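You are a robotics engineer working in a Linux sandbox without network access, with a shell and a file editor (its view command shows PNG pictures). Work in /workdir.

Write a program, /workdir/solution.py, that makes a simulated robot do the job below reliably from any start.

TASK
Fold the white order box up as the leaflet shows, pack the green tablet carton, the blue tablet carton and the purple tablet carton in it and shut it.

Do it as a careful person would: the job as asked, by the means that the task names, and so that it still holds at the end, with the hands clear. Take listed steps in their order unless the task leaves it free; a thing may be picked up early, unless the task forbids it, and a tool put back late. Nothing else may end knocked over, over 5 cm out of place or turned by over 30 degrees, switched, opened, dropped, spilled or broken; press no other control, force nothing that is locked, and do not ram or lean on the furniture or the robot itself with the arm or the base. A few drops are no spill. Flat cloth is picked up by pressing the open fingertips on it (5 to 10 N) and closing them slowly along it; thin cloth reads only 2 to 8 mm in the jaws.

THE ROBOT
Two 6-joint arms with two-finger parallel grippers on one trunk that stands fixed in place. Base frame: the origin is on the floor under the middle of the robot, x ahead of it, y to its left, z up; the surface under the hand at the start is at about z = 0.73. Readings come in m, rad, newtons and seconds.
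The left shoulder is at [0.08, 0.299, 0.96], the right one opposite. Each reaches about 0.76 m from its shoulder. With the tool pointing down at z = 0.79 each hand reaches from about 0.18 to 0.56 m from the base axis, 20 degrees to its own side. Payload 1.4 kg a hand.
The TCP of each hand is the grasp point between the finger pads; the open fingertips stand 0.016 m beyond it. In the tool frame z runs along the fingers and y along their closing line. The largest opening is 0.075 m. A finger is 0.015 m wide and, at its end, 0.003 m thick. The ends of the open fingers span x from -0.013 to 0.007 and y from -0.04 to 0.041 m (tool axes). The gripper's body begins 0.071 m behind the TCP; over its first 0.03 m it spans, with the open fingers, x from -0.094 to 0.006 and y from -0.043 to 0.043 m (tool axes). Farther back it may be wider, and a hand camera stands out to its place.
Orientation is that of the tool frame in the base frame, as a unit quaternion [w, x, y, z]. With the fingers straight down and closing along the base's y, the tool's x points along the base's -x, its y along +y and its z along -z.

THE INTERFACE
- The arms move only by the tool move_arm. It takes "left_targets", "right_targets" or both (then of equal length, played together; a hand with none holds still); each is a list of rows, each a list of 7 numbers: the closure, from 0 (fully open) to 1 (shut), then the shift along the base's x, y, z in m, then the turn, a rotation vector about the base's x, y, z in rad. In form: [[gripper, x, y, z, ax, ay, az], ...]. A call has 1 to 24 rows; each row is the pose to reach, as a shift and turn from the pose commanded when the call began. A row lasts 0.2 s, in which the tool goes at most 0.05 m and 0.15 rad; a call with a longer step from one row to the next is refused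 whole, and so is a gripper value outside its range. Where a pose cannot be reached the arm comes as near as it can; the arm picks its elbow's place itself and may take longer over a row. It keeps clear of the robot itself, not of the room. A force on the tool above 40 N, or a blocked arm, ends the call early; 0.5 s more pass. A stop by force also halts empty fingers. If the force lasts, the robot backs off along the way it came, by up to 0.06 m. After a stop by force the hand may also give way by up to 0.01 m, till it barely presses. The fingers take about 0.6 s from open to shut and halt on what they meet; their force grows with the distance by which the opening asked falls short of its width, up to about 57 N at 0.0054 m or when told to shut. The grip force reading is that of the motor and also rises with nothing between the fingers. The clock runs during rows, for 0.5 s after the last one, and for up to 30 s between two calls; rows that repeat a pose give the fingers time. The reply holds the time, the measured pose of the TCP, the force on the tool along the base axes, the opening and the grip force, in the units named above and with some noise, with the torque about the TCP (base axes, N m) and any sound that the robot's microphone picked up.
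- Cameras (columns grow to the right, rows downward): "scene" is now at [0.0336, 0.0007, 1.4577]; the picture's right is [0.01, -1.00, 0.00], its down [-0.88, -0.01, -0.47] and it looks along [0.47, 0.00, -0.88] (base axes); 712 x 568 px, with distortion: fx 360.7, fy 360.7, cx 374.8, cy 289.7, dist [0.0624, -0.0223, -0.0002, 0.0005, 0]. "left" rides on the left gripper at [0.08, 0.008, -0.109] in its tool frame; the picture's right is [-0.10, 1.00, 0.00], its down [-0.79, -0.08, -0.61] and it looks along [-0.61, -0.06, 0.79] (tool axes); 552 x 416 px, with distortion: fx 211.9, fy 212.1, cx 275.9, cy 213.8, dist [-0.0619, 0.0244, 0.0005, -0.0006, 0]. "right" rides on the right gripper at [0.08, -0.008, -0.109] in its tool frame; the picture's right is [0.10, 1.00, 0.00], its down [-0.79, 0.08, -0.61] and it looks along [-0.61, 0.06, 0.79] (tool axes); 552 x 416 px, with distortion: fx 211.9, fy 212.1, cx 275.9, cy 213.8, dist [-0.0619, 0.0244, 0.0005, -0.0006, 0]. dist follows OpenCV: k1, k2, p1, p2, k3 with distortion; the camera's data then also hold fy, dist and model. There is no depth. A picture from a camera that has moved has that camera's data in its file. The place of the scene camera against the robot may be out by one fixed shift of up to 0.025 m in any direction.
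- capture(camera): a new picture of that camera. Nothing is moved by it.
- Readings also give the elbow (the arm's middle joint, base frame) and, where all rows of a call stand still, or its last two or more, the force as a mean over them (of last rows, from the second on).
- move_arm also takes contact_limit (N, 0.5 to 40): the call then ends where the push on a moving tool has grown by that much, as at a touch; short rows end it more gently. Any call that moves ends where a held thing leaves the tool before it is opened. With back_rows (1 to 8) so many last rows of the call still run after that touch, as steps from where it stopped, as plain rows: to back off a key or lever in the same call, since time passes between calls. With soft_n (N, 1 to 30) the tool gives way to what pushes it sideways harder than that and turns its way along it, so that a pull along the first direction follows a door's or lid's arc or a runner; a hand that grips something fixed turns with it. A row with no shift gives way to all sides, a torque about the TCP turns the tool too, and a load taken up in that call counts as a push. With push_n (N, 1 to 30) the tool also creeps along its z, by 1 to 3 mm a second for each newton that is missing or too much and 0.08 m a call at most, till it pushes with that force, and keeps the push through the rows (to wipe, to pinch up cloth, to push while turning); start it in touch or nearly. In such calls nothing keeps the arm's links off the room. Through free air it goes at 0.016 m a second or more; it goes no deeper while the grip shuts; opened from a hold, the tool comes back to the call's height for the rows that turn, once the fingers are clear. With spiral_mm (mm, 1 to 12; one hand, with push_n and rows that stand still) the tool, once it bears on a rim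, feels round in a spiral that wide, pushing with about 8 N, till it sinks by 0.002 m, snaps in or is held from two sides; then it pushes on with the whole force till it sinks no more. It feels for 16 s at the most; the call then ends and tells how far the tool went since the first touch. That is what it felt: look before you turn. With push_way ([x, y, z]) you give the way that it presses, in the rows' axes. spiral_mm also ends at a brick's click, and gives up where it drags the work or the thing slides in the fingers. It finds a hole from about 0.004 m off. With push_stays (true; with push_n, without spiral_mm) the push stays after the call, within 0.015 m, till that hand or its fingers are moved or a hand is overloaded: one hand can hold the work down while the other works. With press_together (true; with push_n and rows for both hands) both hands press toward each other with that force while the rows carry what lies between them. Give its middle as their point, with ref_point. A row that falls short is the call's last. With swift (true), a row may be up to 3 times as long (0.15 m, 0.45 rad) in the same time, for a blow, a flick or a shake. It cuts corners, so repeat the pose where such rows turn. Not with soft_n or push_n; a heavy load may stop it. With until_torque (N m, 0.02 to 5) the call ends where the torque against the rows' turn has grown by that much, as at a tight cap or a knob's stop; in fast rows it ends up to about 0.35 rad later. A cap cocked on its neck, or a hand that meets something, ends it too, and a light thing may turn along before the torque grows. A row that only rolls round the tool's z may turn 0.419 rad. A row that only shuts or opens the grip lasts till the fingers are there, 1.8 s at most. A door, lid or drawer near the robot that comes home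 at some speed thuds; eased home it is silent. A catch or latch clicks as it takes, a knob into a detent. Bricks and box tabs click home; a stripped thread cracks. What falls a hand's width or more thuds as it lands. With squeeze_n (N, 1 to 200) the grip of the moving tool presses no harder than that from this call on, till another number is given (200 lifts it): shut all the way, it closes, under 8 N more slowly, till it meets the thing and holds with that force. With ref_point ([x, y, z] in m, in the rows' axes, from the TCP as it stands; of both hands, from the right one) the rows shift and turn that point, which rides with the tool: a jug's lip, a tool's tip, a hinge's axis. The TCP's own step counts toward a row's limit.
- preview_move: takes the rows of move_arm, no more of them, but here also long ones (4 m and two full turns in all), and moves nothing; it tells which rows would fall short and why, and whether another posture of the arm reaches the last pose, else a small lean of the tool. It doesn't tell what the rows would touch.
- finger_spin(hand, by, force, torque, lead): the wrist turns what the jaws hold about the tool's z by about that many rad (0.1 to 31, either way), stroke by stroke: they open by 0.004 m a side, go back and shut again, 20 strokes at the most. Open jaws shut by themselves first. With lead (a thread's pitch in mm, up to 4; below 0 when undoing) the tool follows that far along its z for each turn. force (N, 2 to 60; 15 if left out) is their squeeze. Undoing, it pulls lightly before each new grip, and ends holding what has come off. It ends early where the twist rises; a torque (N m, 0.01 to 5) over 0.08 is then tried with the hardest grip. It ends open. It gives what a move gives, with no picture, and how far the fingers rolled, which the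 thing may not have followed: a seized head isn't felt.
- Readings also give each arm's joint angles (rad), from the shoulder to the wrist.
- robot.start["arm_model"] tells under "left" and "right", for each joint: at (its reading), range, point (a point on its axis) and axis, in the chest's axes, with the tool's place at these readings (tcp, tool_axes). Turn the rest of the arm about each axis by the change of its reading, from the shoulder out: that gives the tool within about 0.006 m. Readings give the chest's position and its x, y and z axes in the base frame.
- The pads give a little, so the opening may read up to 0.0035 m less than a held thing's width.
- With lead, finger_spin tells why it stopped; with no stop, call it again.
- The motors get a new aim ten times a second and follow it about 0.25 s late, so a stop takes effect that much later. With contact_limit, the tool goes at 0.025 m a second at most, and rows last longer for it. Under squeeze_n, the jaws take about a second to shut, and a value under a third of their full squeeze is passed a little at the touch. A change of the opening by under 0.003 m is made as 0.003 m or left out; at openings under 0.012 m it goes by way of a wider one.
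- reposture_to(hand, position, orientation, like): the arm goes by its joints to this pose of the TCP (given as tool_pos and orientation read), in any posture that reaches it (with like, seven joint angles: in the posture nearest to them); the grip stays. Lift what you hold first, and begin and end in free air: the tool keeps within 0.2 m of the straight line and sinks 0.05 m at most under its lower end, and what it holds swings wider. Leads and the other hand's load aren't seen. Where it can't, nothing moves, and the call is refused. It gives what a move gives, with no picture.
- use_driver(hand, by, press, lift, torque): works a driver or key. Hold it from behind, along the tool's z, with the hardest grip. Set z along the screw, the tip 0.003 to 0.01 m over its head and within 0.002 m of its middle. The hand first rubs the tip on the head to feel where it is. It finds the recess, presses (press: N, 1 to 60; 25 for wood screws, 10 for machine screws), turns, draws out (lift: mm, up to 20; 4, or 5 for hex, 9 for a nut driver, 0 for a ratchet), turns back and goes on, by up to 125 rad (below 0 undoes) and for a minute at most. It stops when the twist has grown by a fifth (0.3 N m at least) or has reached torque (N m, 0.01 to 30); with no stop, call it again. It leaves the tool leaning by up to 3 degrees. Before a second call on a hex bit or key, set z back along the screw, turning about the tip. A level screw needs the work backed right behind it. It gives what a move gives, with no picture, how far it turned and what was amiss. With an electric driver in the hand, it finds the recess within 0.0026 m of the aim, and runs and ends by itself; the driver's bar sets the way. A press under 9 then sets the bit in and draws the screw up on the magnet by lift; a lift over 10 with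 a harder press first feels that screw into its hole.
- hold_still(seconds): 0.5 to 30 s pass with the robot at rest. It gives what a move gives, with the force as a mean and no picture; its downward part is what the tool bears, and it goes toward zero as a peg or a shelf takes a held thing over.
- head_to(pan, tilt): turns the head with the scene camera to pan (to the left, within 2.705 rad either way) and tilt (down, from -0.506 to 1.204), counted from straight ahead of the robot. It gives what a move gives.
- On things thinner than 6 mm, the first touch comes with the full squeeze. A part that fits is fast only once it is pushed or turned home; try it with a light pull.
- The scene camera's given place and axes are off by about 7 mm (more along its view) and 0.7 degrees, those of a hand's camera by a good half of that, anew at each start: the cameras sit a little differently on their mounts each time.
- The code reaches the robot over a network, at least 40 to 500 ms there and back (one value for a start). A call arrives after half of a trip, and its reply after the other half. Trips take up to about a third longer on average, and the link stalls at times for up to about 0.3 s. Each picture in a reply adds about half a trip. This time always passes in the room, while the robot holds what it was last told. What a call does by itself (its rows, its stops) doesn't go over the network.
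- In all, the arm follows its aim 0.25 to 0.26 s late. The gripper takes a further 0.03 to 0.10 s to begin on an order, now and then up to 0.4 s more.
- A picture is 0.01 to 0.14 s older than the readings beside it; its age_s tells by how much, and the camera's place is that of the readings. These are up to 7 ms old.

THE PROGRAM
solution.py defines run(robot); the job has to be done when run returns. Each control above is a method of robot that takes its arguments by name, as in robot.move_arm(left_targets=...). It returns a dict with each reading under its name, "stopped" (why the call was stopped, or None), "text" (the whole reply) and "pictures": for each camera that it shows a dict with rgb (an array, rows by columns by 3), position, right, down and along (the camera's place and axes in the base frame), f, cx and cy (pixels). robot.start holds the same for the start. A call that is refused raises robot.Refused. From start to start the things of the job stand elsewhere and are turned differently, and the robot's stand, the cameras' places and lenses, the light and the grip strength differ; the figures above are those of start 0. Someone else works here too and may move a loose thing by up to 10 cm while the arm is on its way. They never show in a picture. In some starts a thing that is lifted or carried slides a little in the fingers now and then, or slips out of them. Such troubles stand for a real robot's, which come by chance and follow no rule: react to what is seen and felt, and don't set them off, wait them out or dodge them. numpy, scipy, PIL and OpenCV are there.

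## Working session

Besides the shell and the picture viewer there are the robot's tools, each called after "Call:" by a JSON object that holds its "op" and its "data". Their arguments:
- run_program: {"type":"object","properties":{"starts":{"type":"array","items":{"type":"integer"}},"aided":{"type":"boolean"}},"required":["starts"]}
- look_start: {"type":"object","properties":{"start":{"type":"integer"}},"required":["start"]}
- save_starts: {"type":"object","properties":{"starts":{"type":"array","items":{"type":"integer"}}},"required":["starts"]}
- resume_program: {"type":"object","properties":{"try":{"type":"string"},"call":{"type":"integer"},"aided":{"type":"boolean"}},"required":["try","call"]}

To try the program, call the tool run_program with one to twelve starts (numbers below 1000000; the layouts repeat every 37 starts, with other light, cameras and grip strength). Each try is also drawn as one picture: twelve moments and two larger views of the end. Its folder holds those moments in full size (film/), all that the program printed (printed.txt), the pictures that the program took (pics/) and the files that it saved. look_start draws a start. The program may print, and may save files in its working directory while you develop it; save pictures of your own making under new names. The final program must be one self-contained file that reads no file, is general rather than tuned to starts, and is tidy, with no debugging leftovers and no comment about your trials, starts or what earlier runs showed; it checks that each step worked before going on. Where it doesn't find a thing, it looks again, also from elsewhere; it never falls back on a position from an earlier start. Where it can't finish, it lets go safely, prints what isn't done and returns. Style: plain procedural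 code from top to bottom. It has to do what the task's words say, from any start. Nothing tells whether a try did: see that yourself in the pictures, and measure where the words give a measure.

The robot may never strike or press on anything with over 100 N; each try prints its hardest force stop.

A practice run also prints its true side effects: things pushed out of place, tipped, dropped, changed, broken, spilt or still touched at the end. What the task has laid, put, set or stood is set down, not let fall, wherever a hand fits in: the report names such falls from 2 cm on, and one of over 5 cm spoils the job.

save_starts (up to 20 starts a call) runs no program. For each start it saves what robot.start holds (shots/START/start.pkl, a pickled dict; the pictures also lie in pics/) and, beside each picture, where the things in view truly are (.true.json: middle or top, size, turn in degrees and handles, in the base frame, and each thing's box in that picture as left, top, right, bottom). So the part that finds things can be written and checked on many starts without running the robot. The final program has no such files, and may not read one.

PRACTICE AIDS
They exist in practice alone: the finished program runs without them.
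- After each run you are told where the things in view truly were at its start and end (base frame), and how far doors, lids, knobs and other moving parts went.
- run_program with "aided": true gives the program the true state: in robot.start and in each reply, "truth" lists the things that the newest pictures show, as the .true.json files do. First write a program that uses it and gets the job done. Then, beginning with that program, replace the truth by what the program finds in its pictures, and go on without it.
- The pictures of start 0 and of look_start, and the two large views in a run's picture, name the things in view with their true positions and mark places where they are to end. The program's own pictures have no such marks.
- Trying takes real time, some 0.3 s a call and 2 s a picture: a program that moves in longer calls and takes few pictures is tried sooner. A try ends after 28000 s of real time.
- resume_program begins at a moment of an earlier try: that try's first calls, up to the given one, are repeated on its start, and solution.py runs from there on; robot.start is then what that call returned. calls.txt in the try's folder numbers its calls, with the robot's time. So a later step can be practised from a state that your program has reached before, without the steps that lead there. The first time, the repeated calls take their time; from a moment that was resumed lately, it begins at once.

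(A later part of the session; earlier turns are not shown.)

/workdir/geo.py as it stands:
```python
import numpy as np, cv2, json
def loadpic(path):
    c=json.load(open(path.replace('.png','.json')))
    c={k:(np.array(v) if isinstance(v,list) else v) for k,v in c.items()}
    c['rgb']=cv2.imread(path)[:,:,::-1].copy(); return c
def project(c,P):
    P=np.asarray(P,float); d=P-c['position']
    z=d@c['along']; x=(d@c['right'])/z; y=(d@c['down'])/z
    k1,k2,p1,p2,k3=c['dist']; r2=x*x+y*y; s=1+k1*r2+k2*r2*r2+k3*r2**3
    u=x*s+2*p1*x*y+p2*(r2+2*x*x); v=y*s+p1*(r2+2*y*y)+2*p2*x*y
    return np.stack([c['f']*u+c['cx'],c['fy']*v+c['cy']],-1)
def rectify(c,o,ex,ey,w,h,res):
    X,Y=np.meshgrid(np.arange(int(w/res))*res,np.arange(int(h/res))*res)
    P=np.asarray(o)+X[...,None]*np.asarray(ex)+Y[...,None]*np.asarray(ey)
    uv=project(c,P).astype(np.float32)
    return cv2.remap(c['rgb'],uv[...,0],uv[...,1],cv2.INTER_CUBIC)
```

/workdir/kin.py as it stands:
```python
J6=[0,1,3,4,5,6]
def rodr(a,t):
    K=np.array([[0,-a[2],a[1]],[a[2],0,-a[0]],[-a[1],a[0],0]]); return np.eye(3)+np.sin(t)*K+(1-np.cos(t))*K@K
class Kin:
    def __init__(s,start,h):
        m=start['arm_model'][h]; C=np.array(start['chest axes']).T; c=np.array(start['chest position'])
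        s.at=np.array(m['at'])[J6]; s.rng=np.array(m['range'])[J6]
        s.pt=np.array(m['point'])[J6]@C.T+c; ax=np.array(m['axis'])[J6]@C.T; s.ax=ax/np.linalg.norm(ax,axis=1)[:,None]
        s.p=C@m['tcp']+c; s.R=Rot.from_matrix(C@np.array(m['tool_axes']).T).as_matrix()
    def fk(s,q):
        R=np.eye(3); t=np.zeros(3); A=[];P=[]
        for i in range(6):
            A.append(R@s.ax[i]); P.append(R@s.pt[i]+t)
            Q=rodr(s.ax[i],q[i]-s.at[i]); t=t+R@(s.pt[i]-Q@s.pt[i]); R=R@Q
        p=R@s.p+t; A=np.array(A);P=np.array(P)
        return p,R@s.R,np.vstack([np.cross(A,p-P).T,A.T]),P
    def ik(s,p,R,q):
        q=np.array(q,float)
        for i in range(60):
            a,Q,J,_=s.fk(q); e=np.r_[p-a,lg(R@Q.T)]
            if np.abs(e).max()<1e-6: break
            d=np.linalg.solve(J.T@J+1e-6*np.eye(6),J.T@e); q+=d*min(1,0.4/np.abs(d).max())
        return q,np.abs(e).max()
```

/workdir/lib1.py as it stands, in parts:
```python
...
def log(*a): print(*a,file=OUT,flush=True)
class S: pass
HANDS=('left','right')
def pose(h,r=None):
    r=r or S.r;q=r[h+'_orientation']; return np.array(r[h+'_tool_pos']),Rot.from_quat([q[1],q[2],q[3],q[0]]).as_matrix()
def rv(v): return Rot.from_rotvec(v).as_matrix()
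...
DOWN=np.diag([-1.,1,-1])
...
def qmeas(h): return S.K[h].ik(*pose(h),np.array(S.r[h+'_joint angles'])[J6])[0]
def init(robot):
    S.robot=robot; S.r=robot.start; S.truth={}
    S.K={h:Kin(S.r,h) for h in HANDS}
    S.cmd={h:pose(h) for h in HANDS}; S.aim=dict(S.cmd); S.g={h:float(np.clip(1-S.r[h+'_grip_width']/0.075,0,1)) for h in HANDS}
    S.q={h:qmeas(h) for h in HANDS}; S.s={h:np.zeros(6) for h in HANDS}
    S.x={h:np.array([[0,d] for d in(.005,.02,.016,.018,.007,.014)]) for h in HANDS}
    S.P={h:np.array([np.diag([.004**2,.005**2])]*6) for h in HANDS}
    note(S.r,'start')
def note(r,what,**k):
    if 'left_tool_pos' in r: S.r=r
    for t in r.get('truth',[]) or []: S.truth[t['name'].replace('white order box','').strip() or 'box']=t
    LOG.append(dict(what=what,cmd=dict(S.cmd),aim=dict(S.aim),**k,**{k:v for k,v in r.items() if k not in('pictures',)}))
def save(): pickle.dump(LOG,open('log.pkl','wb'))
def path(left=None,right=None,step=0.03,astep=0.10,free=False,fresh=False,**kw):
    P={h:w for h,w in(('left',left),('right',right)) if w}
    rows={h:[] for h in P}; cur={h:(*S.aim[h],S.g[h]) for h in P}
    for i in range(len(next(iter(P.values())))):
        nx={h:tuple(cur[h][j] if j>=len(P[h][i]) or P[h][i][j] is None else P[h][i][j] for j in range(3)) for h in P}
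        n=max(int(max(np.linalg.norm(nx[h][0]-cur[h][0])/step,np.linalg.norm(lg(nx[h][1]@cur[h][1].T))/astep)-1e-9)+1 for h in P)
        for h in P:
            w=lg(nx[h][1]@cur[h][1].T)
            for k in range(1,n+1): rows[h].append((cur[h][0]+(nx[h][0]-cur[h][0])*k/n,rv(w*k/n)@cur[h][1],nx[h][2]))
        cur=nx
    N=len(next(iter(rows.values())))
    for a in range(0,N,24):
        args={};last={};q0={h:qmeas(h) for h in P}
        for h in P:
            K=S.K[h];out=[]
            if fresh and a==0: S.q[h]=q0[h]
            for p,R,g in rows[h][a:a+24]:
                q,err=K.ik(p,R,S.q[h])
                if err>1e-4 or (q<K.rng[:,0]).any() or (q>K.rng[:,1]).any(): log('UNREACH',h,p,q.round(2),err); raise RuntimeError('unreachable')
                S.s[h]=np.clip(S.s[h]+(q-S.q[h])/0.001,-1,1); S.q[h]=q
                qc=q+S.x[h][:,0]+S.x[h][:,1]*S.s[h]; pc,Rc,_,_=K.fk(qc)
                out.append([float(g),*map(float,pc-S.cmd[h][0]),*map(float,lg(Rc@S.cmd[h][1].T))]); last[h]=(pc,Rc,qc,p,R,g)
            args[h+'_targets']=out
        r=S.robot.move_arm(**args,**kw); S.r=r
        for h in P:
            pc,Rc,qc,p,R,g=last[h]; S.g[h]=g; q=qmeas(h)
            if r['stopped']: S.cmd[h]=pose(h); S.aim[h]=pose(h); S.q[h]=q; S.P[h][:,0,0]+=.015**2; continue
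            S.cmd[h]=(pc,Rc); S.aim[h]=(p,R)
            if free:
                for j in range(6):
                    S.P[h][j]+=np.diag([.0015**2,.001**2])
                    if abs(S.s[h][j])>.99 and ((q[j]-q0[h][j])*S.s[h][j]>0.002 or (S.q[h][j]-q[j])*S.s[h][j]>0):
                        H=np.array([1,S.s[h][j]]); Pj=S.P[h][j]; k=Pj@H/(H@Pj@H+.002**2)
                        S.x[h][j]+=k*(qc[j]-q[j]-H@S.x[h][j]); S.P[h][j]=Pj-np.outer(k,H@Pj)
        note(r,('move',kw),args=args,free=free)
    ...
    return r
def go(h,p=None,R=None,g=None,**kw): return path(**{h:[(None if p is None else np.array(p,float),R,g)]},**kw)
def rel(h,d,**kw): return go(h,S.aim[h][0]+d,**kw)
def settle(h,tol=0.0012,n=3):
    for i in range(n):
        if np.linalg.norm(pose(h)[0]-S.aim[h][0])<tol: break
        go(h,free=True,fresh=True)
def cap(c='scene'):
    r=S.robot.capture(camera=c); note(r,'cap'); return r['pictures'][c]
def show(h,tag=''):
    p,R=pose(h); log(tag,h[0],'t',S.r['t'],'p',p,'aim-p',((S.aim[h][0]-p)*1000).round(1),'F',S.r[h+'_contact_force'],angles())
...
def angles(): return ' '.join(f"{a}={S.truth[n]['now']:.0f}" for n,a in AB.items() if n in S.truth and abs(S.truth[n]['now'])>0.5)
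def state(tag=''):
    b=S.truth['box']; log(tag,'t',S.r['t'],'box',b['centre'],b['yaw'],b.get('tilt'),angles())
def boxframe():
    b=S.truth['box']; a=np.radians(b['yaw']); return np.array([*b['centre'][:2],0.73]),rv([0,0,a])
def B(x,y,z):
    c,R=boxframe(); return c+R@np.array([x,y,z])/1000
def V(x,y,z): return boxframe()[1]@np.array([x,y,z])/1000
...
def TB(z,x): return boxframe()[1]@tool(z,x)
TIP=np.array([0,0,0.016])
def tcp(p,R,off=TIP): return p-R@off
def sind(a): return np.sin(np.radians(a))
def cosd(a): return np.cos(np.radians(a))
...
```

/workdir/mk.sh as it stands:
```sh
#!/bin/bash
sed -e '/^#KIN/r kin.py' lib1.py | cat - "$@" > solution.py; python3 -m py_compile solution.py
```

Call:
{"op": "run_program", "data": {"starts": [7], "aided": true}}

```text
start 7: the program ran to its end; ended at 56 s after 53 calls; force stops 0; side effects: order box is still touched; picture: runs/007_start7/film.png
truly, at the start (base frame, m): white order box middle [0.4, -0.059, 0.731], turned -88.0 degrees; green tablet carton middle [0.267, 0.171, 0.738], turned 113.0 degrees; white order box inside top [0.401, -0.059, 0.733], turned -88.0 degrees; blue tablet carton middle [0.428, 0.13, 0.738], turned 142.0 degrees; purple tablet carton middle [0.371, -0.259, 0.738], turned 173.0 degrees; white order box right front ear middle [0.324, -0.168, 0.731], turned to -0.0 degrees (shut 90.0, open 0.0); white order box right side middle [0.403, -0.166, 0.731], turned to -0.0 degrees (shut 90.0, open 0.0); white order box front wall middle [0.323, -0.061, 0.731], turned to -0.0 degrees (shut 90.0, open 0.0); white order box right back ear middle [0.48, -0.163, 0.731], turned to 0.0 degrees (shut 90.0, open 0.0); white order box wall top middle [0.299, -0.062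, 0.731], turned to -0.0 degrees (shut 90.0, open 0.0); white order box inner wall middle [0.275, -0.063, 0.731], turned to -0.0 degrees (shut 90.0, open 0.0); white order box back wall middle [0.477, -0.056, 0.731], turned to -0.0 degrees (shut 90.0, open 0.0); white order box right lid wing middle [0.554, -0.151, 0.731], turned to 0.0 degrees (shut 90.0, open 0.0); white order box left front ear middle [0.318, 0.045, 0.732], turned to -0.0 degrees (shut 90.0, open 0.0); white order box left side middle [0.396, 0.048, 0.731], turned to -0.0 degrees (shut 90.0, open 0.0); white order box lid middle [0.549, -0.054, 0.732], turned to 0.0 degrees (shut 90.0, open 0.0)
truly, at the end (base frame, m): white order box middle [0.4, -0.066, 0.731], turned -89.0 degrees; green tablet carton middle [0.267, 0.171, 0.738], turned 113.0 degrees; white order box inside top [0.401, -0.066, 0.733], turned -89.0 degrees; blue tablet carton middle [0.428, 0.13, 0.738], turned 142.0 degrees; purple tablet carton middle [0.371, -0.259, 0.738], turned 173.0 degrees; white order box left side middle [0.398, 0.041, 0.732], turned to 0.8 degrees (shut 90.0, open 0.0); white order box right side middle [0.402, -0.173, 0.732], turned to 0.4 degrees (shut 90.0, open 0.0); white order box left back ear middle [0.474, 0.042, 0.732], turned to 0.1 degrees (shut 90.0, open 0.0); white order box right back ear middle [0.478, -0.172, 0.732], turned to 0.4 degrees (shut 90.0, open 0.0); white order box left front ear middle [0.319, 0.039, 0.732], turned to 0.0 degrees (shut 90.0, open 0.0); white order box right front ear middle [0.323, -0.175, 0.732], turned to -0.1 degrees (shut 90.0, open 0.0); white order box back wall middle [0.477, -0.065, 0.732], turned to 0.4 degrees (shut 90.0, open 0.0); white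 order box front wall middle [0.322, -0.068, 0.732], turned to 0.1 degrees (shut 90.0, open 0.0); white order box wall top middle [0.298, -0.068, 0.732], turned to -0.0 degrees (shut 90.0, open 0.0); white order box left lid wing middle [0.549, 0.033, 0.732], turned to 1.0 degrees (shut 90.0, open 0.0); white order box inner wall middle [0.275, -0.069, 0.732], turned to -0.0 degrees (shut 90.0, open 0.0)
truly, parts that move: white order box right front ear turns from 90 (shut) to 0 (open) degrees: -0 at the start, -0.1 to -0 on the way, -0.1 at the end; white order box right side turns from 90 (shut) to 0 (open) degrees: -0 at the start, -0 to 8.7 on the way, 0.4 at the end; white order box front wall turns from 90 (shut) to 0 (open) degrees: -0 at the start, -0 to 0.1 on the way, 0.1 at the end; white order box right back ear turns from 90 (shut) to 0 (open) degrees: 0 at the start, 0 to 0.4 on the way, 0.4 at the end; white order box wall top turns from 90 (shut) to 0 (open) degrees: -0 at the start, -0 to -0 on the way, -0 at the end; white order box inner wall turns from 90 (shut) to 0 (open) degrees: -0 at the start, -0 to -0 on the way, -0 at the end; white order box back wall turns from 90 (shut) to 0 (open) degrees: -0 at the start, -0 to 0.5 on the way, 0.4 at the end; white order box right lid wing turns from 90 (shut) to 0 (open) degrees: 0 at the start, 0 to 0 on the way, -0 at the end
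```

```bash
cd /workdir; d=$(ls -d runs/* | tail -1); cat $d/log.txt
```

```text
 t 1.8 box [0.4, -0.059, 0.731] -88.0 0 
hold l t 7.6 p [0.3988 0.0123 0.7474] aim-p [ -1.5   5.4 -11.9] F [-0.7, 2.6, 7.3] 
 t 7.6 box [0.4, -0.063, 0.732] -89.0 0 
b12g0 down [132.3   1.9  -0.2] F [-0.  0.  4.] 
b12g0 in [130.5   1.8  -0.2] F [ 3. -2.  3.] 
b12g0 in [123.4   0.2  -0.1] F [ 3. -1.  2.] 
b12g0 up [120.8   0.3   1.1] F [ 1.  0. -1.] 
b12g0 up [120.8   0.1   1.5] F [ 3.  0. -1.] 
b12g0 up [121.1  -0.3   1.9] F [ 2.  0. -3.] 
b12g0 up [115.2  -2.7   7.5] F [-0.  1. -1.] Rs=1
b12g0 up [111.1  -2.3  14.5] F [ 0.  1. -1.] Rs=1
b12g1 down [132.6   2.8   0.6] F [-1.  0.  5.] Rs=1
b12g1 in [129.3   2.3   0.9] F [ 3. -3.  3.] Rs=1
b12g1 in [128.    2.3   0.7] F [ 4. -2.  5.] Rs=1
b12g1 up [121.1   2.2   3.8] F [ 2. -2. -1.] Rs=1
b12g1 up [121.    1.5   4.6] F [ 1.  0. -1.] Rs=1
b12g1 up [118.9   1.2   6.7] F [ 0.  1. -2.] Rs=1
b12g1 up [116.9   3.3  12. ] F [-1.  1. -1.] Rs=1
b12g1 up [111.7   0.2  18.3] F [ 1.  0. -2.] Rs=1
b0g1 down [132.1   0.9  -0.9] F [ 1. -1.  4.] Rs=1
b0g1 in [127.5   0.2  -0.4] F [ 3. -3.  2.] Rs=1
b0g1 in [120.6   0.3  -0.4] F [ 4. -2.  2.] Rs=1
b0g1 up [120.7   0.5   2.4] F [ 2. -1. -2.] Rs=3
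b0g1 up [120.7   0.2   3.3] F [ 2. -0. -2.] Rs=3
b0g1 up [120.7   0.2   4.8] F [ 2.  0. -3.] Rs=3 Ls=1
b0g1 up [120.4   0.   10.1] F [ 4.  0. -1.] Rs=4 Ls=2
b0g1 up [119.3   0.2  16.7] F [ 4.  1. -2.] Rs=6 Ls=3 Lw=2
b0g1 r88 [117.1   0.4  21.1] F [ 7. -1. -1.] Rs=9 Ls=4 Lw=3
b0g1 r120 [118.    1.5  25.2] F [-1.  2. -0.] Ls=1 Lw=1
b0g1 r70 [65.2 -0.6 27.6] F [ 1. -3. -0.] Ls=1 Lw=1
b0g1 r120 [118.8   0.2  23.8] F [-2.  3. -2.] Ls=1 Lw=1
b0g1 r58 [54.7  0.3 17.9] F [ 2. -2.  0.] Ls=1 Lw=1
b0g1 r120 [118.7  -0.4  22.2] F [-0.  2. -1.] Ls=1 Lw=1
 t 50.7 box [0.4, -0.066, 0.731] -89.0 0 Ls=1 Lw=1
```

```bash
cd /workdir; cat > e2.py <<'EOF'
def hold(h,x,y,R,press=12):
    go(h,tcp(B(x,y,25),R),R,1,free=True); go(h,tcp(B(x,y,12),R),free=True); settle(h)
    go(h,tcp(B(x,y,3-press),R),step=0.008); show(h,'hold'); state()
def side(h,sg,R,off,g,tag,pic=False):
    P=lambda r,z: tcp(B(sg*r,0,z),R,off)
    def sh(t):
        p,Q=pose(h); c,Rb=boxframe(); log(tag,t,(Rb.T@(p+Q@off-c)*1000).round(1),'F',(Rb.T@S.r[h+'_contact_force']).round(0),angles(),S.truth['box']['centre'],S.truth['box']['tilt'])
    go(h,P(133,30),R,g,free=True); go(h,P(133,8),free=True); settle(h)
    go(h,P(133,-3),step=0.005); sh('down')
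    go(h,P(110,-3),step=0.008); sh('in')
    if pic: cap(h)
    for r,z in[(110,2),(110,8),(108,14),(105,20),(100,26),(92,30)]:
        go(h,P(r,z),step=0.005); sh('up')
        if pic and z in(8,20): cap(h)
    if S.truth[('left','right')[sg>0]+' side']['now']>12:
        for r,z in[(82,30),(120,30),(70,28),(120,28)]:
            go(h,P(r,z),step=0.015); sh(f'r{r}')
        S.robot.hold_still(seconds=5); cap(h); state(); cap()
        go('left',S.aim['left'][0]+[0,0,0.02]); hold('left',-10,0,S.aim['left'][1])
        for r,z in[(56,22),(120,22),(48,14),(120,22)]:
            go(h,P(r,z),step=0.015); sh(f'r{r}')
        S.robot.hold_still(seconds=5); cap(h); state(); cap()
        return True
def main():
    path(left=[(np.array([0.3,0.3,0.92]),DOWN,1)],right=[(np.array([0.35,-0.3,0.92]),DOWN,1)],free=True); cap(); state()
    hold('left',30,0,TB([sind(35),0,-cosd(35)],[0,-1,0]),16)
    for b,g,o in[(0,1,-.003),(6,1,-.003),(6,0,.0375)]:
        R=TB([-sind(b),0,-cosd(b)],[0,-1,0]); sy=np.sign((boxframe()[1].T@R)[0,1])
        if side('right',1,R,np.array([0,sy*o,0.016]),g,f'b{b}g{g}',b==0): break
EOF
./mk.sh e2.py
```

```text
(no output)
```

Call:
{"op": "run_program", "data": {"starts": [7], "aided": true}}

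```text
start 7: the program ran to its end; ended at 48 s after 50 calls; force stops 0; side effects: order box is still touched; picture: runs/008_start7/film.png
truly, at the start (base frame, m): white order box middle [0.4, -0.059, 0.731], turned -88.0 degrees; green tablet carton middle [0.267, 0.171, 0.738], turned 113.0 degrees; white order box inside top [0.401, -0.059, 0.733], turned -88.0 degrees; blue tablet carton middle [0.428, 0.13, 0.738], turned 142.0 degrees; purple tablet carton middle [0.371, -0.259, 0.738], turned 173.0 degrees; white order box right front ear middle [0.324, -0.168, 0.731], turned to -0.0 degrees (shut 90.0, open 0.0); white order box right side middle [0.403, -0.166, 0.731], turned to -0.0 degrees (shut 90.0, open 0.0); white order box front wall middle [0.323, -0.061, 0.731], turned to -0.0 degrees (shut 90.0, open 0.0); white order box right back ear middle [0.48, -0.163, 0.731], turned to 0.0 degrees (shut 90.0, open 0.0); white order box wall top middle [0.299, -0.062, 0.731], turned to -0.0 degrees (shut 90.0, open 0.0); white order box inner wall middle [0.275, -0.063, 0.731], turned to -0.0 degrees (shut 90.0, open 0.0); white order box back wall middle [0.477, -0.056, 0.731], turned to -0.0 degrees (shut 90.0, open 0.0); white order box right lid wing middle [0.554, -0.151, 0.731], turned to 0.0 degrees (shut 90.0, open 0.0); white order box left front ear middle [0.318, 0.045, 0.732], turned to -0.0 degrees (shut 90.0, open 0.0); white order box left side middle [0.396, 0.048, 0.731], turned to -0.0 degrees (shut 90.0, open 0.0); white order box lid middle [0.549, -0.054, 0.732], turned to 0.0 degrees (shut 90.0, open 0.0)
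truly, at the end (base frame, m): white order box middle [0.403, -0.068, 0.731], turned -87.0 degrees; green tablet carton middle [0.267, 0.171, 0.738], turned 113.0 degrees; white order box inside top [0.404, -0.068, 0.733], turned -87.0 degrees; blue tablet carton middle [0.428, 0.13, 0.738], turned 142.0 degrees; purple tablet carton middle [0.371, -0.259, 0.738], turned 173.0 degrees; white order box right side middle [0.408, -0.175, 0.732], turned to 1.0 degrees (shut 90.0, open 0.0); white order box back wall middle [0.48, -0.064, 0.731], turned to 0.0 degrees (shut 90.0, open 0.0); white order box front wall middle [0.325, -0.072, 0.731], turned to -0.0 degrees (shut 90.0, open 0.0); white order box right back ear middle [0.484, -0.171, 0.732], turned to 0.0 degrees (shut 90.0, open 0.0); white order box right front ear middle [0.329, -0.178, 0.732], turned to -0.0 degrees (shut 90.0, open 0.0); white order box wall top middle [0.301, -0.073, 0.732], turned to -0.0 degrees (shut 90.0, open 0.0); white order box left side middle [0.397, 0.039, 0.731], turned to 0.0 degrees (shut 90.0, open 0.0); white order box inner wall middle [0.278, -0.074, 0.732], turned to -0.0 degrees (shut 90.0, open 0.0); white order box left back ear middle [0.474, 0.043, 0.732], turned to 0.1 degrees (shut 90.0, open 0.0); white order box left front ear middle [0.318, 0.035, 0.732], turned to -0.0 degrees (shut 90.0, open 0.0); white order box lid middle [0.552, -0.06, 0.732], turned to -0.0 degrees (shut 90.0, open 0.0)
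truly, parts that move: white order box right front ear turns from 90 (shut) to 0 (open) degrees: -0 at the start, -0 to -0 on the way, -0 at the end; white order box right side turns from 90 (shut) to 0 (open) degrees: -0 at the start, -0 to 5.3 on the way, 1 at the end; white order box front wall turns from 90 (shut) to 0 (open) degrees: -0 at the start, -0 to -0 on the way, -0 at the end; white order box right back ear turns from 90 (shut) to 0 (open) degrees: 0 at the start, 0 to 0.1 on the way, 0 at the end; white order box wall top turns from 90 (shut) to 0 (open) degrees: -0 at the start, -0 to -0 on the way, -0 at the end; white order box inner wall turns from 90 (shut) to 0 (open) degrees: -0 at the start, -0 to -0 on the way, -0 at the end; white order box back wall turns from 90 (shut) to 0 (open) degrees: -0 at the start, -0 to -0 on the way, 0 at the end; white order box right lid wing turns from 90 (shut) to 0 (open) degrees: 0 at the start, 0 to 0 on the way, 0 at the end
```

```bash
cd /workdir; d=$(ls -d runs/* | tail -1); cat $d/log.txt
```

```text
 t 1.8 box [0.4, -0.059, 0.731] -88.0 0 
hold l t 10.1 p [ 0.4044 -0.0858  0.7477] aim-p [ -3.7   6.  -17.6] F [-3.9, 3.4, 6.4] 
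 t 10.1 box [0.402, -0.066, 0.731] -87.0 0 
b0g1 down [132.    1.4  -0.8] F [2. 1. 5.]  [0.402, -0.066, 0.731] 0
b0g1 in [119.7   0.   -0.6] F [ 5. -3.  3.]  [0.402, -0.067, 0.731] 0
b0g1 up [119.9   0.5   0.8] F [ 3. -0. -2.]  [0.402, -0.067, 0.731] 0
b0g1 up [119.9   0.1   1.6] F [ 4.  1. -2.] Rs=1 [0.402, -0.067, 0.731] 0
b0g1 up [119.2  -0.    5.1] F [ 3.  2. -2.] Rs=5 [0.402, -0.067, 0.731] 0
b0g1 up [106.8  -3.2  14.7] F [ 1.  0. -1.]  [0.402, -0.067, 0.731] 0
b0g1 up [101.5  -4.1  20.1] F [ 1.  1. -2.]  [0.402, -0.067, 0.731] 0
b0g1 up [92.5 -4.1 24.3] F [ 1.  0. -1.]  [0.402, -0.067, 0.731] 0
b6g1 down [133.    2.1  -0.3] F [-1. -1.  4.]  [0.402, -0.067, 0.731] 0
b6g1 in [120.3   1.3   0. ] F [ 4. -1.  2.]  [0.402, -0.067, 0.731] 0
b6g1 up [120.6   2.    1.6] F [ 3. -0. -1.]  [0.402, -0.067, 0.731] 0
b6g1 up [120.3   1.6   5.5] F [ 3.  1. -2.] Rs=5 [0.402, -0.067, 0.731] 0
b6g1 up [110.4   2.5  14.5] F [ 0. -0. -1.] Rs=1 [0.402, -0.067, 0.731] 0
b6g1 up [107.9   1.   18.7] F [ 0.  0. -2.] Rs=1 [0.402, -0.067, 0.731] 0
b6g1 up [103.    2.7  25.7] F [-0. -0. -1.] Rs=1 [0.402, -0.067, 0.731] 0
b6g1 up [94.3  0.4 29.3] F [ 0.  0. -2.] Rs=1 [0.402, -0.067, 0.731] 0
b6g0 down [131.7   1.   -0.9] F [-0.  1.  5.] Rs=1 [0.402, -0.068, 0.731] 0
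b6g0 in [120.   -0.9  -0.9] F [ 3. -3.  2.] Rs=1 [0.402, -0.068, 0.731] 0
b6g0 up [120.3   0.    2.7] F [ 2. -0. -1.] Rs=4 [0.402, -0.068, 0.731] 0
b6g0 up [116.7   2.5  10.1] F [ 0.  1. -2.] Rs=1 [0.402, -0.068, 0.731] 0
b6g0 up [113.2   1.7  14.8] F [ 2.  1. -2.] Rs=1 [0.402, -0.068, 0.731] 0
b6g0 up [108.6   1.   20.1] F [ 1.  0. -1.] Rs=1 [0.402, -0.068, 0.731] 0
b6g0 up [104.9   1.3  27. ] F [ 0. -0. -1.] Rs=1 [0.403, -0.068, 0.731] 0
b6g0 up [95.8 -2.1 28.6] F [ 1. -3.  1.] Rs=1 [0.403, -0.068, 0.731] 0
```

```bash
cd /workdir; cat > an2.py <<'EOF'
import pickle,numpy as np,sys
from scipy.spatial.transform import Rotation as Rot
np.set_printoptions(precision=2,suppress=True,linewidth=200)
exec(open('kin.py').read())
def lg(R): return Rot.from_matrix(R).as_rotvec()
def pose(r,h):
    q=r[h+'_orientation']; return np.array(r[h+'_tool_pos']),Rot.from_quat([q[1],q[2],q[3],q[0]]).as_matrix()
for h in['left','right']:
  E=[];T=[]
  for d in sys.argv[1:]:
    L=pickle.load(open(d+'/log.pkl','rb'));K=Kin(L[0],h)
    for r in L:
        if r['what']=='cap' or h+'_tool_pos' not in r: continue
        q=K.ik(*pose(r,h),np.array(r[h+'_joint angles'])[J6])[0]; p,R,J,_=K.fk(q)
        qc,_=K.ik(*r['cmd'][h],q); E.append(qc-q); T.append(-J.T@np.r_[r[h+'_contact_force'],r[h+'_ft_torque']])
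  E=np.array(E);T=np.array(T)
  for j in range(6):
    o=np.argsort(E[:,j]); print(h,j,[(round(E[k,j].mean()*1000),round(float(T[k,j].mean()),2)) for k in [np.where((E[:,j]*1000>=a)&(E[:,j]*1000<b))[0] for a,b in zip([-200,-80,-55,-35,-22,-12,-4,4,12,22,35,55,80],[-80,-55,-35,-22,-12,-4,4,12,22,35,55,80,200])] if len(k)])
EOF
python3 an2.py runs/005* runs/006* runs/007* runs/008*
```

```text
left 0 [(-6, -0.16), (0, -0.16), (8, 0.37), (12, 1.09)]
left 1 [(-26, -0.05), (-19, -0.32), (-11, -0.15), (0, -0.07), (10, 0.05), (17, -0.05), (26, -0.0), (47, 2.35)]
left 2 [(-25, -0.73), (-17, -0.49), (-9, 0.01), (1, 0.24), (6, 0.72), (17, 0.94)]
left 3 [(-27, -0.57), (-16, -0.33), (-9, -0.28), (1, 0.13), (7, 0.11), (18, -0.31), (27, -0.15), (36, -0.05)]
left 4 [(-14, 0.12), (-10, 0.09), (0, 0.01), (9, 0.08), (18, 0.37), (29, 0.46), (41, 0.62)]
left 5 [(-14, -0.05), (-8, -0.06), (3, -0.02), (8, -0.02), (16, 0.06), (27, 0.03), (35, 0.01)]
right 0 [(-8, -0.08), (1, 0.0), (8, 0.26), (18, 0.98), (28, 1.44), (44, 2.94), (59, 4.16)]
right 1 [(-37, -0.48), (-29, -0.19), (-16, 0.01), (-8, 0.76), (0, 0.11), (10, 0.39), (18, 0.19), (27, 1.13), (46, 2.79)]
right 2 [(-25, -0.97), (-16, -0.65), (-8, -0.39), (1, 0.26), (8, 0.66), (16, 0.57), (25, 1.44)]
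right 3 [(-87, -0.52), (-72, -0.51), (-43, -0.45), (-27, -0.23), (-17, 0.13), (-9, 0.21), (0, -0.09), (8, 0.07), (16, -0.23), (29, 0.28)]
right 4 [(-92, -1.27), (-64, -0.82), (-41, -0.54), (-29, -0.42), (-16, -0.12), (-9, -0.03), (1, 0.01), (8, 0.09), (13, 0.03), (26, 0.05)]
right 5 [(-25, -0.01), (-16, -0.04), (-7, -0.02), (1, -0.03), (7, -0.0), (16, 0.08), (27, 0.17), (44, 0.36)]
```

```bash
cd /workdir; python3 - <<'EOF'
s=open('lib1.py').read()
s=s.replace("S.q={h:qmeas(h)","S.F={h:np.zeros(3) for h in HANDS}; S.off={h:TIP for h in HANDS}\n    S.q={h:qmeas(h)")
s=s.replace("cur={h:(*S.aim[h],S.g[h]) for h in P}","cur={h:(*S.aim[h],S.g[h],S.F[h]) for h in P}")
s=s.replace("for j in range(3)) for h in P}","for j in range(4)) for h in P}")
s=s.replace("np.linalg.norm(lg(nx[h][1]@cur[h][1].T))/astep)","np.linalg.norm(lg(nx[h][1]@cur[h][1].T))/astep,np.linalg.norm(nx[h][3]-cur[h][3])/4)")
s=s.replace("rv(w*k/n)@cur[h][1],nx[h][2]))","rv(w*k/n)@cur[h][1],nx[h][2],cur[h][3]+(nx[h][3]-cur[h][3])*k/n))")
s=s.replace("for p,R,g in rows[h][a:a+24]:","for p,R,g,F in rows[h][a:a+24]:")
s=s.replace("qc=q+S.x[h][:,0]+S.x[h][:,1]*S.s[h];","S.F[h]=F; qc=q+S.x[h][:,0]+S.x[h][:,1]*S.s[h]+K.fk(q)[2].T@np.r_[F,np.cross(R@S.off[h],F)]/KP;")
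s=s.replace("def go(h,p=None,R=None,g=None,**kw): return path(**{h:[(None if p is None else np.array(p,float),R,g)]},**kw)","def go(h,p=None,R=None,g=None,F=None,**kw): return path(**{h:[(None if p is None else np.array(p,float),R,g,None if F is None else np.array(F,float))]},**kw)")
s=s.replace("#KIN","KP=np.array([80,80,80,10,10,10.])\n#KIN")
s=s.replace("S.q[h]=q; S.P[h][:,0,0]","S.q[h]=q; S.F[h]=np.zeros(3); S.P[h][:,0,0]")
open('lib1.py','w').write(s)
EOF
cat > e2.py <<'EOF'
def hold(h,x,y,R,f=18):
    go(h,tcp(B(x,y,25),R),R,1,free=True); go(h,tcp(B(x,y,12),R),free=True); settle(h)
    go(h,tcp(B(x,y,3),R),step=0.008); go(h,F=[0,0,-f]); show(h,'hold'); state()
def unhold(h):
    go(h,F=[0,0,0]); rel(h,[0,0,0.02])
def side(h,sg,R,off,g,N,tag,pic=False):
    P=lambda r,z: tcp(B(sg*r,0,z),R,off); S.off[h]=off
    Fv=lambda r,z: V(sg*r,0,z)*1000
    def sh(t):
        p,Q=pose(h); c,Rb=boxframe(); x=(Rb.T@(p+Q@off-c)*1000); log(tag,t,x.round(1),'F',(Rb.T@S.r[h+'_contact_force']).round(0),angles(),S.truth['box']['centre'],S.truth['box']['tilt']); return x
    go(h,P(130,30),R,g,F=[0,0,0],free=True); go(h,P(130,8),free=True); settle(h)
    go(h,P(130,-1),F=[0,0,-2],step=0.005); sh('down')
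    go(h,P(120,-1),F=Fv(-N,-2),step=0.008); r0=sh('in')[0]
    if pic: cap(h)
    for a,k in[(0,1),(6,1),(14,1),(25,.8),(40,.5),(60,.3)]:
        go(h,P(r0-41+41*cosd(a),38*sind(a)*(1-a/300)),F=Fv(-N*k,2),step=0.005); sh('up')
        if pic and a in(14,40): cap(h)
    if S.truth[('left','right')[sg>0]+' side']['now']>12:
        for r,z in[(82,30),(120,30),(70,28),(120,28)]:
            go(h,P(r,z),F=[0,0,0],step=0.015); sh(f'r{r}')
        S.robot.hold_still(seconds=5); cap(h); state(); cap()
        unhold('left'); hold('left',-10,0,S.aim['left'][1])
        for r,z in[(56,22),(120,22),(48,14),(120,22)]:
            go(h,P(r,z),step=0.015); sh(f'r{r}')
        S.robot.hold_still(seconds=5); cap(h); state(); cap()
        return True
def main():
    path(left=[(np.array([0.3,0.3,0.92]),DOWN,1)],right=[(np.array([0.35,-0.3,0.92]),DOWN,1)],free=True); cap(); state()
    hold('left',30,0,TB([sind(35),0,-cosd(35)],[0,-1,0]))
    for b,g,o,N in[(6,1,-.003,8),(6,1,-.003,13),(0,1,-.003,13)]:
        R=TB([-sind(b),0,-cosd(b)],[0,-1,0]); sy=np.sign((boxframe()[1].T@R)[0,1])
        if side('right',1,R,np.array([0,sy*o,0.016]),g,N,f'b{b}N{N}',N==8): break
EOF
./mk.sh e2.py
```

```text
(no output)
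```

Call:
{"op": "run_program", "data": {"starts": [7], "aided": true}}

```text
start 7: the program ran to its end; ended at 80 s after 73 calls; force stops 0; side effects: order box is still touched; picture: runs/009_start7/film.png
truly, at the start (base frame, m): white order box middle [0.4, -0.059, 0.731], turned -88.0 degrees; green tablet carton middle [0.267, 0.171, 0.738], turned 113.0 degrees; white order box inside top [0.401, -0.059, 0.733], turned -88.0 degrees; blue tablet carton middle [0.428, 0.13, 0.738], turned 142.0 degrees; purple tablet carton middle [0.371, -0.259, 0.738], turned 173.0 degrees; white order box right front ear middle [0.324, -0.168, 0.731], turned to -0.0 degrees (shut 90.0, open 0.0); white order box right side middle [0.403, -0.166, 0.731], turned to -0.0 degrees (shut 90.0, open 0.0); white order box front wall middle [0.323, -0.061, 0.731], turned to -0.0 degrees (shut 90.0, open 0.0); white order box right back ear middle [0.48, -0.163, 0.731], turned to 0.0 degrees (shut 90.0, open 0.0); white order box wall top middle [0.299, -0.062, 0.731], turned to -0.0 degrees (shut 90.0, open 0.0); white order box inner wall middle [0.275, -0.063, 0.731], turned to -0.0 degrees (shut 90.0, open 0.0); white order box back wall middle [0.477, -0.056, 0.731], turned to -0.0 degrees (shut 90.0, open 0.0); white order box right lid wing middle [0.554, -0.151, 0.731], turned to 0.0 degrees (shut 90.0, open 0.0); white order box left front ear middle [0.318, 0.045, 0.732], turned to -0.0 degrees (shut 90.0, open 0.0); white order box left side middle [0.396, 0.048, 0.731], turned to -0.0 degrees (shut 90.0, open 0.0); white order box lid middle [0.549, -0.054, 0.732], turned to 0.0 degrees (shut 90.0, open 0.0)
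truly, at the end (base frame, m): white order box middle [0.401, -0.057, 0.731], turned -88.0 degrees; green tablet carton middle [0.267, 0.171, 0.738], turned 113.0 degrees; white order box inside top [0.403, -0.057, 0.733], turned -88.0 degrees; blue tablet carton middle [0.428, 0.13, 0.738], turned 142.0 degrees; purple tablet carton middle [0.371, -0.259, 0.738], turned 173.0 degrees; white order box right side middle [0.405, -0.163, 0.74], turned to 24.9 degrees (shut 90.0, open 0.0); white order box front wall middle [0.324, -0.06, 0.731], turned to 0.0 degrees (shut 90.0, open 0.0); white order box right back ear middle [0.481, -0.16, 0.74], turned to 0.1 degrees (shut 90.0, open 0.0); white order box left side middle [0.397, 0.05, 0.731], turned to 0.1 degrees (shut 90.0, open 0.0); white order box back wall middle [0.478, -0.055, 0.731], turned to 0.1 degrees (shut 90.0, open 0.0); white order box right front ear middle [0.326, -0.165, 0.74], turned to -0.0 degrees (shut 90.0, open 0.0); white order box wall top middle [0.3, -0.061, 0.732], turned to -0.0 degrees (shut 90.0, open 0.0); white order box left front ear middle [0.319, 0.047, 0.732], turned to -0.0 degrees (shut 90.0, open 0.0); white order box left back ear middle [0.474, 0.052, 0.732], turned to 0.1 degrees (shut 90.0, open 0.0); white order box inner wall middle [0.277, -0.062, 0.732], turned to -0.0 degrees (shut 90.0, open 0.0); white order box lid middle [0.55, -0.052, 0.732], turned to -0.1 degrees (shut 90.0, open 0.0)
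truly, parts that move: white order box right front ear turns from 90 (shut) to 0 (open) degrees: -0 at the start, -0 to -0 on the way, -0 at the end; white order box right side turns from 90 (shut) to 0 (open) degrees: -0 at the start, -0 to 63.9 on the way, 24.9 at the end; white order box front wall turns from 90 (shut) to 0 (open) degrees: -0 at the start, -0 to -0 on the way, 0 at the end; white order box right back ear turns from 90 (shut) to 0 (open) degrees: 0 at the start, 0 to 0.1 on the way, 0.1 at the end; white order box wall top turns from 90 (shut) to 0 (open) degrees: -0 at the start, -0 to -0 on the way, -0 at the end; white order box inner wall turns from 90 (shut) to 0 (open) degrees: -0 at the start, -0 to -0 on the way, -0 at the end; white order box back wall turns from 90 (shut) to 0 (open) degrees: -0 at the start, -0 to 0.1 on the way, 0.1 at the end; white order box right lid wing turns from 90 (shut) to 0 (open) degrees: 0 at the start, 0 to 0 on the way, 0 at the end
```

```bash
cd /workdir; d=$(ls -d runs/* | tail -1); cat $d/log.txt
```

```text
 t 1.8 box [0.4, -0.059, 0.731] -88.0 0 
hold l t 11.2 p [ 0.4009 -0.0793  0.7441] aim-p [-0.2 -0.5  2. ] F [-3.1, 1.4, 19.9] 
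 t 11.2 box [0.4, -0.059, 0.731] -88.0 0 
b6N8 down [129.6   2.4  -0.5] F [ 0. -0.  9.]  [0.4, -0.059, 0.731] 0
b6N8 in [118.1   3.    0.6] F [10. -2.  3.]  [0.4, -0.059, 0.731] 0
b6N8 up [117.6   3.8   2.6] F [10. -2. -1.] Rs=2 [0.4, -0.059, 0.731] 0
b6N8 up [117.3   3.8   3.9] F [ 9.  0. -1.] Rs=2 [0.4, -0.059, 0.731] 0
b6N8 up [116.7   4.2   9. ] F [ 9.  2. -2.] Rs=9 [0.4, -0.059, 0.731] 0
b6N8 up [116.1   3.9  12.8] F [ 8.  1. -4.] Rs=14 [0.4, -0.059, 0.731] 0
b6N8 up [86.   4.6 27.9] F [ 0.  0. -1.]  [0.4, -0.059, 0.731] 0
b6N8 up [80.1  3.6 32.6] F [ 1. -0. -2.]  [0.4, -0.059, 0.731] 0
b6N13 down [130.6   0.7  -0.4] F [-1.  1.  8.]  [0.4, -0.059, 0.731] 0
b6N13 in [116.    1.5   1. ] F [14. -1.  3.]  [0.4, -0.059, 0.731] 0
b6N13 up [115.8   1.3   4. ] F [14. -2.  0.] Rs=4 [0.4, -0.057, 0.731] 0
b6N13 up [114.8   1.9   7.9] F [14.  1. -1.] Rs=7 [0.4, -0.057, 0.731] 0
b6N13 up [114.8   2.   12.4] F [14. -1. -2.] Rs=14 [0.4, -0.056, 0.731] 0
b6N13 up [59.2  3.2 31.6] F [ 0.  1. -2.] Rs=3 [0.4, -0.056, 0.731] 0
b6N13 up [65.6  3.8 33.1] F [-1.  0. -1.] Rs=3 [0.4, -0.056, 0.731] 0
b6N13 up [71.4  3.9 35.3] F [-0.  1. -1.] Rs=3 [0.4, -0.056, 0.731] 0
b0N13 down [129.4  -0.7  -0.7] F [1. 2. 7.] Rs=3 [0.4, -0.056, 0.731] 0
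b0N13 in [116.3  -1.1  -0. ] F [15. -3.  3.] Rs=3 [0.4, -0.056, 0.731] 0
b0N13 up [115.2  -0.8   3.6] F [15. -3.  2.] Rs=7 [0.4, -0.056, 0.731] 0
b0N13 up [114.2  -0.4   8.8] F [14.  0. -2.] Rs=13 [0.4, -0.056, 0.731] 0
b0N13 up [113.5  -0.1  14.7] F [14.  0. -1.] Rs=21 [0.4, -0.055, 0.731] 0
b0N13 up [109.3  -0.3  24.4] F [11. -0.  2.] Rs=37 [0.4, -0.055, 0.731] 0
b0N13 up [104.4  -0.6  31.1] F [7. 0. 1.] Rs=50 [0.4, -0.055, 0.731] 0
b0N13 up [96.8 -0.9 36.7] F [ 5. -0.  1.] Rs=64 [0.4, -0.055, 0.731] 0
b0N13 r82 [97.4 -2.  34.7] F [ 5. -2.  1.] Rs=63 [0.4, -0.055, 0.731] 0
b0N13 r120 [121.    0.9  32. ] F [-0.  3. -1.] Rs=31 [0.4, -0.055, 0.731] 0
b0N13 r70 [70.6 -0.3 30.5] F [ 1. -4.  0.] Rs=31 [0.4, -0.055, 0.731] 0
b0N13 r120 [121.6   0.3  27.2] F [-1.  3. -1.] Rs=31 [0.4, -0.055, 0.731] 0
 t 52.7 box [0.4, -0.055, 0.731] -88.0 0 Rs=31
hold l t 67.5 p [ 0.3961 -0.0329  0.7432] aim-p [ 4.2 -4.9  2.9] F [-2.2, 2.1, 22.0] Rs=31
 t 67.5 box [0.401, -0.057, 0.731] -88.0 0 Rs=31
b0N13 r56 [57.3 -0.6 21.7] F [ 2. -2.  0.] Rs=31 [0.401, -0.057, 0.731] 0
b0N13 r120 [118.8  -1.   22. ] F [-1.  2. -2.] Rs=27 [0.401, -0.057, 0.731] 0
b0N13 r48 [48.8 -0.1 15.6] F [ 0. -3.  1.] Rs=27 [0.401, -0.057, 0.731] 0
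b0N13 r120 [119.5   1.8  22. ] F [-1.  2. -1.] Rs=25 [0.401, -0.057, 0.731] 0
 t 73.8 box [0.401, -0.057, 0.731] -88.0 0 Rs=25
```

```bash
cd /workdir
cat > top.py <<'EOF'
from geo import *
import pickle,sys
ims=[]
for i in range(37):
    s=pickle.load(open(f'shots/{i}/start.pkl','rb')); c=s['pictures']['scene']
    im=rectify(c,[0.85,0.55,0.73],[0,-1,0],[-1,0,0],1.1,0.8,0.004).copy()
    d={}
    for cc in ['scene','left','right']:
        for t in json.load(open(f'shots/{i}/pics/000_{cc}.true.json'))['things']: d[t['name']]=t
    px=lambda p:(int((0.55-p[1])/0.004),int((0.85-p[0])/0.004))
    for x in(0.2,0.4,0.6): cv2.line(im,px([x,.55]),px([x,-.55]),(255,255,0),1)
    cv2.line(im,px([0,0]),px([1,0]),(255,255,0),1)
    b=d['white order box'];a=np.radians(b['yaw']);R=np.array([[np.cos(a),-np.sin(a)],[np.sin(a),np.cos(a)]])
    o=np.array([[-85,-145],[85,-145],[127,-100],[127,100],[112,185],[75,233],[-75,233],[-112,185],[-127,100],[-127,-100]])/1000@R.T+b['centre'][:2]
    cv2.polylines(im,[np.array([px(p) for p in o])],True,(255,0,0),1); cv2.circle(im,px(b['centre']),2,(255,0,0),-1)
    for n,col in(('green',(0,255,0)),('blue',(0,0,255)),('purple',(255,0,255))):
        if n+' tablet carton' in d: cv2.circle(im,px(d[n+' tablet carton']['centre']),7,col,1)
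    cv2.putText(im,str(i),(3,18),0,0.6,(255,0,0),2); ims.append(im)
ims+=[ims[0]*0]*5
cv2.imwrite('pics/ov.png',np.vstack([np.hstack(ims[r*7:r*7+7]) for r in range(6)])[:,:,::-1])
EOF
python3 top.py
```

```text
(no output)
```

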